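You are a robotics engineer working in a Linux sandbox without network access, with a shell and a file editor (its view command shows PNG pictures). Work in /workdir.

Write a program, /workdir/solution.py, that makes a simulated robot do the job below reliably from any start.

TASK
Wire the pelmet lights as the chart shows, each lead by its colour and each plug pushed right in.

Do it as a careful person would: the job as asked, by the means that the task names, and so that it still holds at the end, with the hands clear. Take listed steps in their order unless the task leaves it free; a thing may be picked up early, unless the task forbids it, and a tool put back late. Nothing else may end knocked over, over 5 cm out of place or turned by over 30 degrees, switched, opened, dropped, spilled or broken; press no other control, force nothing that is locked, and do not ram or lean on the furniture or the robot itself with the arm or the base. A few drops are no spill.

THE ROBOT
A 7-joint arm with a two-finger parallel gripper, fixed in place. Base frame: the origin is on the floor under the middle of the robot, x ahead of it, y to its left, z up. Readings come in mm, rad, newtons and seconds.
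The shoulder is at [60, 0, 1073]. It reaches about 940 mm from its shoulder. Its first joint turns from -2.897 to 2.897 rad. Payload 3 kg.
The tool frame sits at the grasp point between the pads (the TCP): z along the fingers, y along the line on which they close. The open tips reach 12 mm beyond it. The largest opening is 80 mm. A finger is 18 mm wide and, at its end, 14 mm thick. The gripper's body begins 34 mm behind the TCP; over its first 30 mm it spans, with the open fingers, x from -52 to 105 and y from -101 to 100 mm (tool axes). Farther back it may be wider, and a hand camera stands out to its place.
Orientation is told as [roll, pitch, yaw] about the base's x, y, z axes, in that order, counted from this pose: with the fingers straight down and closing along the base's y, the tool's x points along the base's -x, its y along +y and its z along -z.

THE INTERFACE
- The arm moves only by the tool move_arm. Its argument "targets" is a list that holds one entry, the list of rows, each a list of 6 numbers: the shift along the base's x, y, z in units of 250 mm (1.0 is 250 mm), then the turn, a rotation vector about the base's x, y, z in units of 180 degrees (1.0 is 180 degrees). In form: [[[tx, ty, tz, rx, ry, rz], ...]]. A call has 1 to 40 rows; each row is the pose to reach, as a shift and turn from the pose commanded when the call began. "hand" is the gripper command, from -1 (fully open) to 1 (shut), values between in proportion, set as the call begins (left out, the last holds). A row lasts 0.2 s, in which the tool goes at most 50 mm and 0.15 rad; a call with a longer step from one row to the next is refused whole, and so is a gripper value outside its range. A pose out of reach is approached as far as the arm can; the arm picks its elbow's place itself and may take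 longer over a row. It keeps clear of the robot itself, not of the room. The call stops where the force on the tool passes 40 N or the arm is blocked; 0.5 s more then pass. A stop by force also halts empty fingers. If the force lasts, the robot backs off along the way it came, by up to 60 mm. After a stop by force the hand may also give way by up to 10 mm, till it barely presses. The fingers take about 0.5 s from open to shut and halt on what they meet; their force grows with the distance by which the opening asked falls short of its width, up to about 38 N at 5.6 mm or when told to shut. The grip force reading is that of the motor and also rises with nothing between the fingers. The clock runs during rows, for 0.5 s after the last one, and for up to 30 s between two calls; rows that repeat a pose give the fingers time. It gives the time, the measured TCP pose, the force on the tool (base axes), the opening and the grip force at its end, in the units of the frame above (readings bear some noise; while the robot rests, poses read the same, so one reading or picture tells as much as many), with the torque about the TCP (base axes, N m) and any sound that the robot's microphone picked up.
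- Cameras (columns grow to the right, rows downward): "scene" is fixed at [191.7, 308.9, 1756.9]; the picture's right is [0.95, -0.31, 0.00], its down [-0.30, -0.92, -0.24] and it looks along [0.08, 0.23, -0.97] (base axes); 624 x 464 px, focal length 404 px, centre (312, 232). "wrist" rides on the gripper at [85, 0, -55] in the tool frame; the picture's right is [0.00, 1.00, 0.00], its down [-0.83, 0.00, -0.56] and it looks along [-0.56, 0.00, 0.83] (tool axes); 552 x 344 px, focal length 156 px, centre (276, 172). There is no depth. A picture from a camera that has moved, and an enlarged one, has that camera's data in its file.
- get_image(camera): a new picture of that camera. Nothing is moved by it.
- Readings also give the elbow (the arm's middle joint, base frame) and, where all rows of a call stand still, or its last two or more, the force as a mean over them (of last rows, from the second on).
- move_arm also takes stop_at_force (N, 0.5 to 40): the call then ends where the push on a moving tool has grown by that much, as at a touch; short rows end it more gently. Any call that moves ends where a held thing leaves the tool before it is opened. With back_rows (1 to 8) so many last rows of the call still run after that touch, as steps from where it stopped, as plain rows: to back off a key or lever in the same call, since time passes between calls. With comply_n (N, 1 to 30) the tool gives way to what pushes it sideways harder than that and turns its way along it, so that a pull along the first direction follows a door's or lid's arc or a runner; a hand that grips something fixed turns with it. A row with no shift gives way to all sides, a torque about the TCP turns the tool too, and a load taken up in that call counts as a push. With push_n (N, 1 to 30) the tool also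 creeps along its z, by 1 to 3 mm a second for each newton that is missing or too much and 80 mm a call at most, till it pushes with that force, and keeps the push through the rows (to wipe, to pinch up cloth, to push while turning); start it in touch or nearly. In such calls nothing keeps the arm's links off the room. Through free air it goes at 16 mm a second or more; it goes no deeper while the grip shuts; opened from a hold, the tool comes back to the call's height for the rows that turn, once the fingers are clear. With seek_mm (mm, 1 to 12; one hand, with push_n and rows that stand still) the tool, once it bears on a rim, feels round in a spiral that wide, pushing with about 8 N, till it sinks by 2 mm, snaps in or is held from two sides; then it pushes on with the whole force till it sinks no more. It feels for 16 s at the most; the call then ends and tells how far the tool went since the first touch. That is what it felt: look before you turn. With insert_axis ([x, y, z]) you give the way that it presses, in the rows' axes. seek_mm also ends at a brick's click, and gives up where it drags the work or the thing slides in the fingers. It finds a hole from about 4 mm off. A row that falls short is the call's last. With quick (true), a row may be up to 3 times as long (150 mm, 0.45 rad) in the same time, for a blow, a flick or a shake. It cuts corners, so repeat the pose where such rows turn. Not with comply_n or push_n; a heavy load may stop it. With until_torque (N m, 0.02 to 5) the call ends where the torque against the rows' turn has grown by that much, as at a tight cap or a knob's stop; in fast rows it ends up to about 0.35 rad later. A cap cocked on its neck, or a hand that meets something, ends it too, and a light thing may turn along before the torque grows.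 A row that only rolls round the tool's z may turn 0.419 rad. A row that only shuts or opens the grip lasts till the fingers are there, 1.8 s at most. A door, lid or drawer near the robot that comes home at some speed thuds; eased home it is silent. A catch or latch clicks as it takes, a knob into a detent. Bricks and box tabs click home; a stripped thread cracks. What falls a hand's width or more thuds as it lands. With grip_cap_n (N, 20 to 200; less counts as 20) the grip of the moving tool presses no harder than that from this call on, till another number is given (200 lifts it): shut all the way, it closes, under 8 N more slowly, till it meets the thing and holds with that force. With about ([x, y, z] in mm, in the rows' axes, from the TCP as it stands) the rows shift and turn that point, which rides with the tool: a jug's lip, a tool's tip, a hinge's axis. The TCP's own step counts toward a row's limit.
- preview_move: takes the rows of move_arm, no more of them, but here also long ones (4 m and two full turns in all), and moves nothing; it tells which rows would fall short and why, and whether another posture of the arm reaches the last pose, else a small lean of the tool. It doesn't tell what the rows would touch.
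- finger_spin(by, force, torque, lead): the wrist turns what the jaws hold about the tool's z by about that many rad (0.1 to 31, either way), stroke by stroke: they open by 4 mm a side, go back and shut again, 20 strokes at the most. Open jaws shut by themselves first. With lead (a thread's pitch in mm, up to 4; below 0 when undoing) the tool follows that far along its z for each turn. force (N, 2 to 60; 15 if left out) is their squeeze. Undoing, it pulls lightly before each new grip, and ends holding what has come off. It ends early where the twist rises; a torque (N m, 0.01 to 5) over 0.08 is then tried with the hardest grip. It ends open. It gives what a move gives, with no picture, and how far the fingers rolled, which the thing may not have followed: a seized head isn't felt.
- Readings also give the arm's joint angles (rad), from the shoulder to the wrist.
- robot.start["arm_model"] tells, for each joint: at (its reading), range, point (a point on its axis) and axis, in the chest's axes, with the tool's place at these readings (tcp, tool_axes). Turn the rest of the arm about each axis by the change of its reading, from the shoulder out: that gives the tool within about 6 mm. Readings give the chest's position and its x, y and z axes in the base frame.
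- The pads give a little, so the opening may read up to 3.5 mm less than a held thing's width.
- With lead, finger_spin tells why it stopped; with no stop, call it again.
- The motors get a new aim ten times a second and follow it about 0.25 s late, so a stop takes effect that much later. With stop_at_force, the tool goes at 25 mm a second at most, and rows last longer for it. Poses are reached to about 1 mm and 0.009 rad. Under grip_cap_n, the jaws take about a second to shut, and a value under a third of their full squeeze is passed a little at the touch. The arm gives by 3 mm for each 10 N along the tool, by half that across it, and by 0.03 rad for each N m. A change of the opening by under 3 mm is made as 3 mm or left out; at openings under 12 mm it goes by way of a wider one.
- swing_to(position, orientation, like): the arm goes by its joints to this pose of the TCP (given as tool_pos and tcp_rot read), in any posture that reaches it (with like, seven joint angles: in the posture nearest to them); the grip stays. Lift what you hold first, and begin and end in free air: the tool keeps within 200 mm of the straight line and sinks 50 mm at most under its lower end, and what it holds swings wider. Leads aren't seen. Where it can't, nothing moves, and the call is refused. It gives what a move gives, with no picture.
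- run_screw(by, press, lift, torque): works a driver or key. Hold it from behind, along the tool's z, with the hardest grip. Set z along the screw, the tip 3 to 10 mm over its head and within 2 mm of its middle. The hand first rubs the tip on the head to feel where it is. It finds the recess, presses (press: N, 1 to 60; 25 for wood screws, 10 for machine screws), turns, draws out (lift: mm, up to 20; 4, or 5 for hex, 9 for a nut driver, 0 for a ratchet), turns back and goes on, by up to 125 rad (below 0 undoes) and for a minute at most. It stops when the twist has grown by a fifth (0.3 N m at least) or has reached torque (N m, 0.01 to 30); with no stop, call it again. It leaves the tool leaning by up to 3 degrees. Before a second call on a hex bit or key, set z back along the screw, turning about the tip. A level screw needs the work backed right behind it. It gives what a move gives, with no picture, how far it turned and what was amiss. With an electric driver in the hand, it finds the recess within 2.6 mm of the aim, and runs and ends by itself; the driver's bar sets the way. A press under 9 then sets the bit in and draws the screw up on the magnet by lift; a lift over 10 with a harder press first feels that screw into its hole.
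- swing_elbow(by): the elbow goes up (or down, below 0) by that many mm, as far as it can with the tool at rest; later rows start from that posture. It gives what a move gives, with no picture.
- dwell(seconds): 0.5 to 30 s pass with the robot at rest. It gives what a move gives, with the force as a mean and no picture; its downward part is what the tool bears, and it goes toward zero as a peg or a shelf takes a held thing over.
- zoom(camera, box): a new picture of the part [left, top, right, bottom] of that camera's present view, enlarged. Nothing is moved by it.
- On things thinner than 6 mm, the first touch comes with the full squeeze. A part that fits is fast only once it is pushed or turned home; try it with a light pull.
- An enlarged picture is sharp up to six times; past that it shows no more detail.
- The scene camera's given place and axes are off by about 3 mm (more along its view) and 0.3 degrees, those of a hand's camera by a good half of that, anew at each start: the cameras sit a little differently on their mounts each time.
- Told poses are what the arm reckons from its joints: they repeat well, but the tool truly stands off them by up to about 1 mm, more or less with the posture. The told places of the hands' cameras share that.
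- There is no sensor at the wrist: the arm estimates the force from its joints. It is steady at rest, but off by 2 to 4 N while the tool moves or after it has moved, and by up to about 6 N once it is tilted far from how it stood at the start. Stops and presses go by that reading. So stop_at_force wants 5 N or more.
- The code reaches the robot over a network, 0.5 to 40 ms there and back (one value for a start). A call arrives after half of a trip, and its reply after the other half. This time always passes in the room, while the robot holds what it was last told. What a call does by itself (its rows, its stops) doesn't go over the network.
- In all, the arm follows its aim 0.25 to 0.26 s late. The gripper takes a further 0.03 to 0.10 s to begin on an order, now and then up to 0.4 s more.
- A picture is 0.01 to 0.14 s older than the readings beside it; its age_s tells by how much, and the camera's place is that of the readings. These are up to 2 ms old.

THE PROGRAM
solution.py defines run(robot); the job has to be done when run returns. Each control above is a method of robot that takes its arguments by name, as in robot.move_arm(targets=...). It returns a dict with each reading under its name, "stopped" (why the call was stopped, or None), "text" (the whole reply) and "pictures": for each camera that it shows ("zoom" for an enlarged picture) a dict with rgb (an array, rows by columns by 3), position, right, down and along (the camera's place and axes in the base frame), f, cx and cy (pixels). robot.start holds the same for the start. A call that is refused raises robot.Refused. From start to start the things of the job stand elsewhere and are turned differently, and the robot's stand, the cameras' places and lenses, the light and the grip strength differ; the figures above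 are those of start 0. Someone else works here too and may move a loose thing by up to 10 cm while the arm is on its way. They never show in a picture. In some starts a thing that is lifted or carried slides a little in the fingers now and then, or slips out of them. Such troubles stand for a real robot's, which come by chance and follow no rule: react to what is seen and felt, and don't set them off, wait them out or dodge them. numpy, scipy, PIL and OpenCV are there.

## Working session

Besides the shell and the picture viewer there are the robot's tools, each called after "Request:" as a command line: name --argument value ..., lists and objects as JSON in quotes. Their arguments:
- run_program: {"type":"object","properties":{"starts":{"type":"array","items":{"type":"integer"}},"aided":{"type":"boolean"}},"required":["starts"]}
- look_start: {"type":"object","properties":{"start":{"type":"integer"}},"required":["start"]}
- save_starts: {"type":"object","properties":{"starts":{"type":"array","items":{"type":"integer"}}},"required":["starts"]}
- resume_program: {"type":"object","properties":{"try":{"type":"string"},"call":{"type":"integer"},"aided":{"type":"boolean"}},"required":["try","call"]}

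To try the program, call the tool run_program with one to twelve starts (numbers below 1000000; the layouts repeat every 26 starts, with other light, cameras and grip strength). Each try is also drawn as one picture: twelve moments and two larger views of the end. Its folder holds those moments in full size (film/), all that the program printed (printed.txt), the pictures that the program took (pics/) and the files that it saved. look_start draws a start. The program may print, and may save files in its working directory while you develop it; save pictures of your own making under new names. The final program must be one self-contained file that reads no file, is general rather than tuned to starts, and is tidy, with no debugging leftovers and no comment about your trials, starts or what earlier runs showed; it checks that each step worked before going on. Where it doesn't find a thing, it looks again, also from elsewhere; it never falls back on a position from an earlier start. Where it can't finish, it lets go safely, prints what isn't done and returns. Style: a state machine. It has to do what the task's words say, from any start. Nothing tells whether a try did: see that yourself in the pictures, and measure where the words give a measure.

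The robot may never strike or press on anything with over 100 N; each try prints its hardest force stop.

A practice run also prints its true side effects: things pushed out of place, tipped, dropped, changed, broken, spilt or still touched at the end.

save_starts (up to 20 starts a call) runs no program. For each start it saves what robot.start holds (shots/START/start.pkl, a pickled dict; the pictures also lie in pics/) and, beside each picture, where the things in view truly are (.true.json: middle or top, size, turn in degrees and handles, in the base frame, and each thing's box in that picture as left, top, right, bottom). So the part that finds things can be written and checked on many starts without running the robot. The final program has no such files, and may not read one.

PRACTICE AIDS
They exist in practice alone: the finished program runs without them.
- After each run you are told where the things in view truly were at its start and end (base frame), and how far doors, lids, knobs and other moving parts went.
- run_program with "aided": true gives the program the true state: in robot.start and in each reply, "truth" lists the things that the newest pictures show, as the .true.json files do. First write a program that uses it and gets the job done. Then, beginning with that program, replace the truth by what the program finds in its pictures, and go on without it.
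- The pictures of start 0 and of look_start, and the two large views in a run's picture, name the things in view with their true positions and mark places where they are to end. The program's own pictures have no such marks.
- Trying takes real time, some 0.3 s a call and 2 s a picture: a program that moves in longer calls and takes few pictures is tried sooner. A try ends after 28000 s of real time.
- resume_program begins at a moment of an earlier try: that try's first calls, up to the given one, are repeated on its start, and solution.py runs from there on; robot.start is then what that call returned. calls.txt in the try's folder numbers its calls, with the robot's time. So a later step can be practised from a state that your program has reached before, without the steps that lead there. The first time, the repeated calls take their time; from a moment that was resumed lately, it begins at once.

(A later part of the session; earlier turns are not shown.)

View /tmp/ends.png

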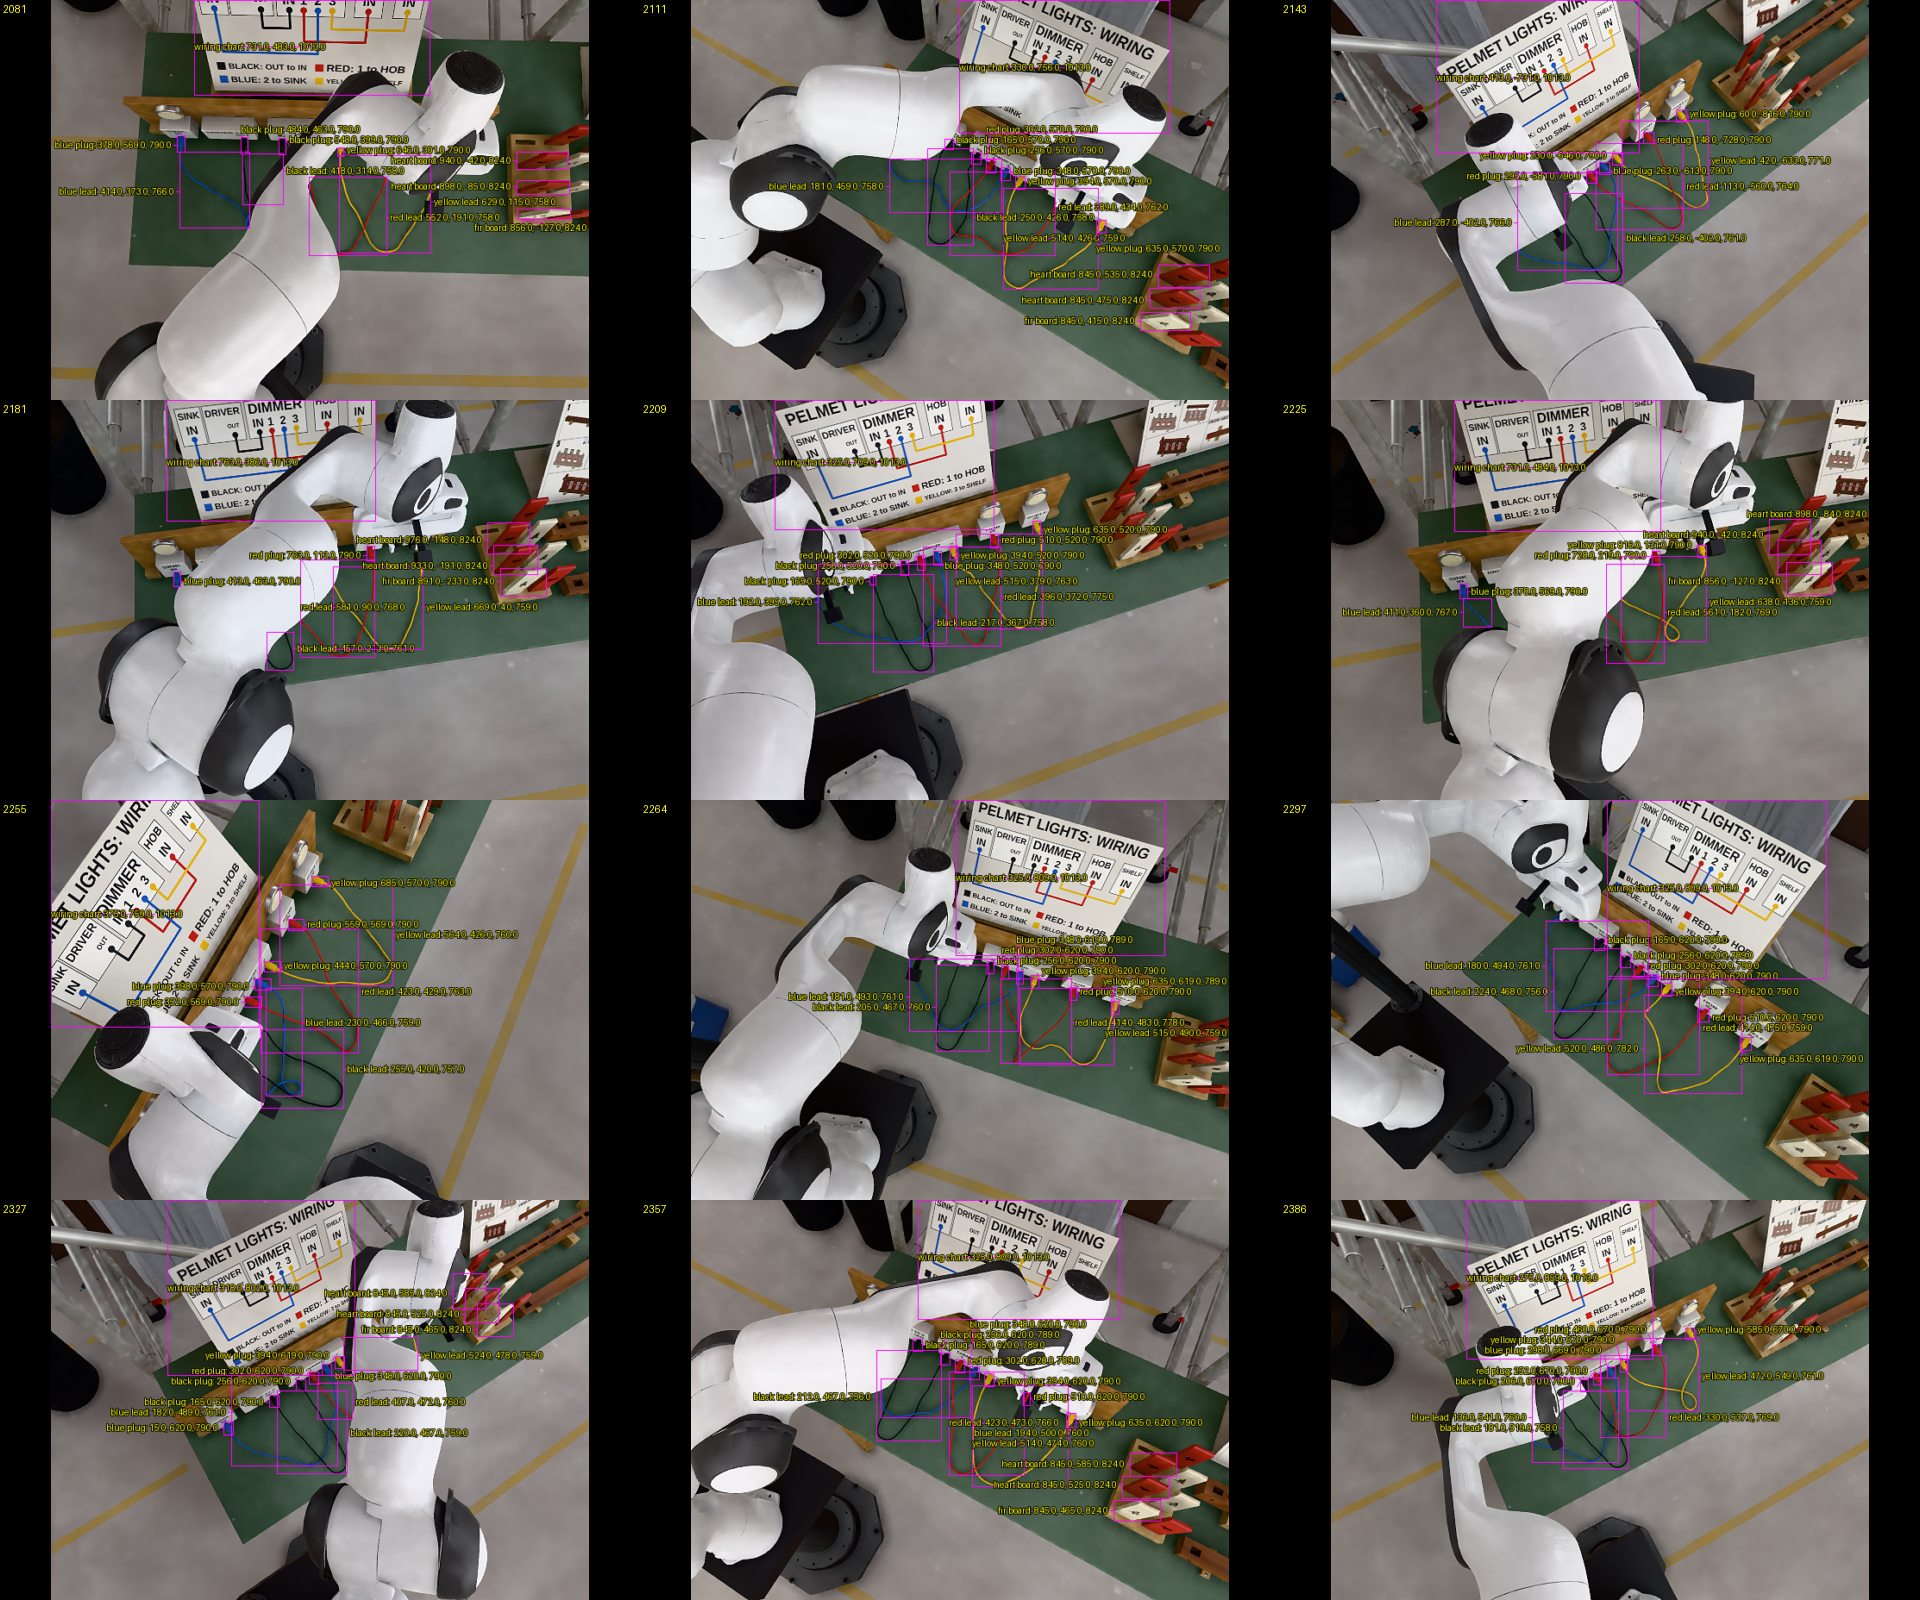

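View /workdir/runs/052_start2327/film.png

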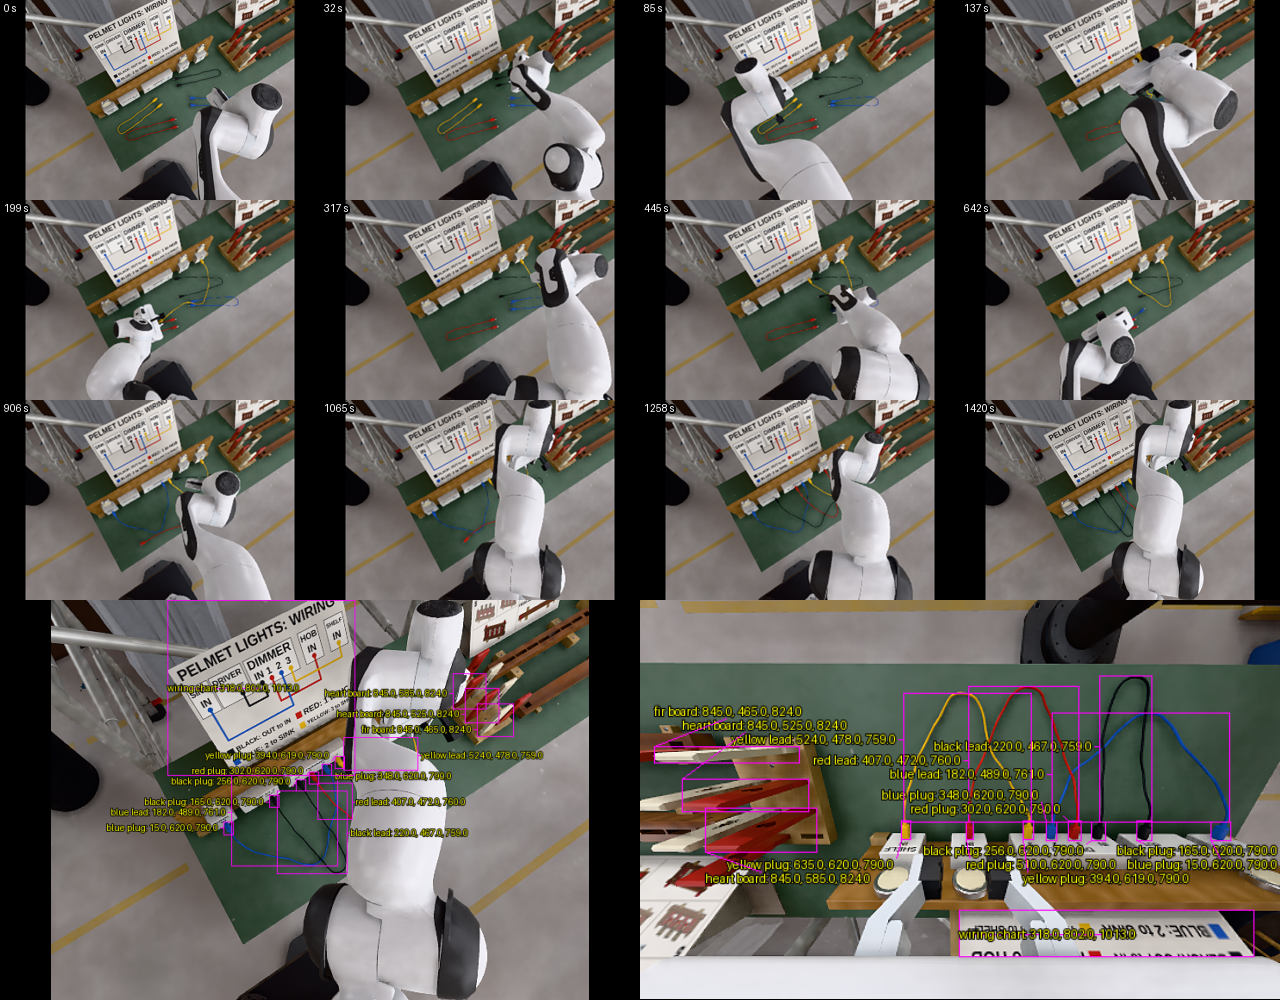

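```bash
cd /workdir && python3 - <<'E'
import cv2,glob,numpy as np
fs=sorted(glob.glob('runs/052_start2327/film/*.png'))
ims=[cv2.imread(f,0).astype(np.float32) for f in fs]; h,w=ims[0].shape; print(w,h)
# a patch of the chart's title and drawing, followed through the fixed scene camera's frames
x0,y0,x1,y1=[int(v) for v in (0.24*w,0.15*h,0.40*w,0.36*h)]
T=ims[0][y0:y1,x0:x1]
for f,im in zip(fs,ims):
    r=cv2.matchTemplate(im,T,cv2.TM_CCOEFF_NORMED); _,m,_,p=cv2.minMaxLoc(r)
    print(f.split('/')[-1],'shift px',(p[0]-x0,p[1]-y0),'match %.2f'%m)
E
grep -L "did not work" runs/052_*/printed.txt; cat runs/052_*/printed.txt | grep -c "did not work"
```

```text
640 400
00_0s.png shift px (0, 0) match 1.00
01_32s.png shift px (0, 0) match 0.94
02_85s.png shift px (0, 0) match 0.68
03_137s.png shift px (0, 0) match 0.94
04_199s.png shift px (0, 0) match 0.94
05_317s.png shift px (0, 0) match 0.95
06_445s.png shift px (0, 0) match 0.94
07_642s.png shift px (0, 0) match 0.94
08_906s.png shift px (0, 0) match 0.95
09_1065s.png shift px (0, 0) match 0.94
10_1258s.png shift px (0, 0) match 0.95
11_1420s.png shift px (0, 0) match 0.99
26
```

Request:
look_start --start 2327

```text
time: 0.0
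tool_pos: [394.8, 282.4, 1083.4]
tcp_rot: [0.002, 0.0, -0.002]
force: [0.0, 0.0, 0.0]
torque: [0.0, 0.0, 0.0]
opening: 80.0
grip_force: 0.1
joint angles: [0.665, -0.342, 0.033, 2.403, 0.014, 1.079, 0.691]
elbow: [36.0, -14.8, 1398.0]
chest position: [0.1, 0.1, 1072.9]
chest axes: [[1.0, 0.0, 0.0], [0.0, 1.0, 0.0], [0.0, 0.0, 1.0]]
pictures: runs/053_start2327/pics/000_scene.png, runs/053_start2327/pics/000_wrist.png
```

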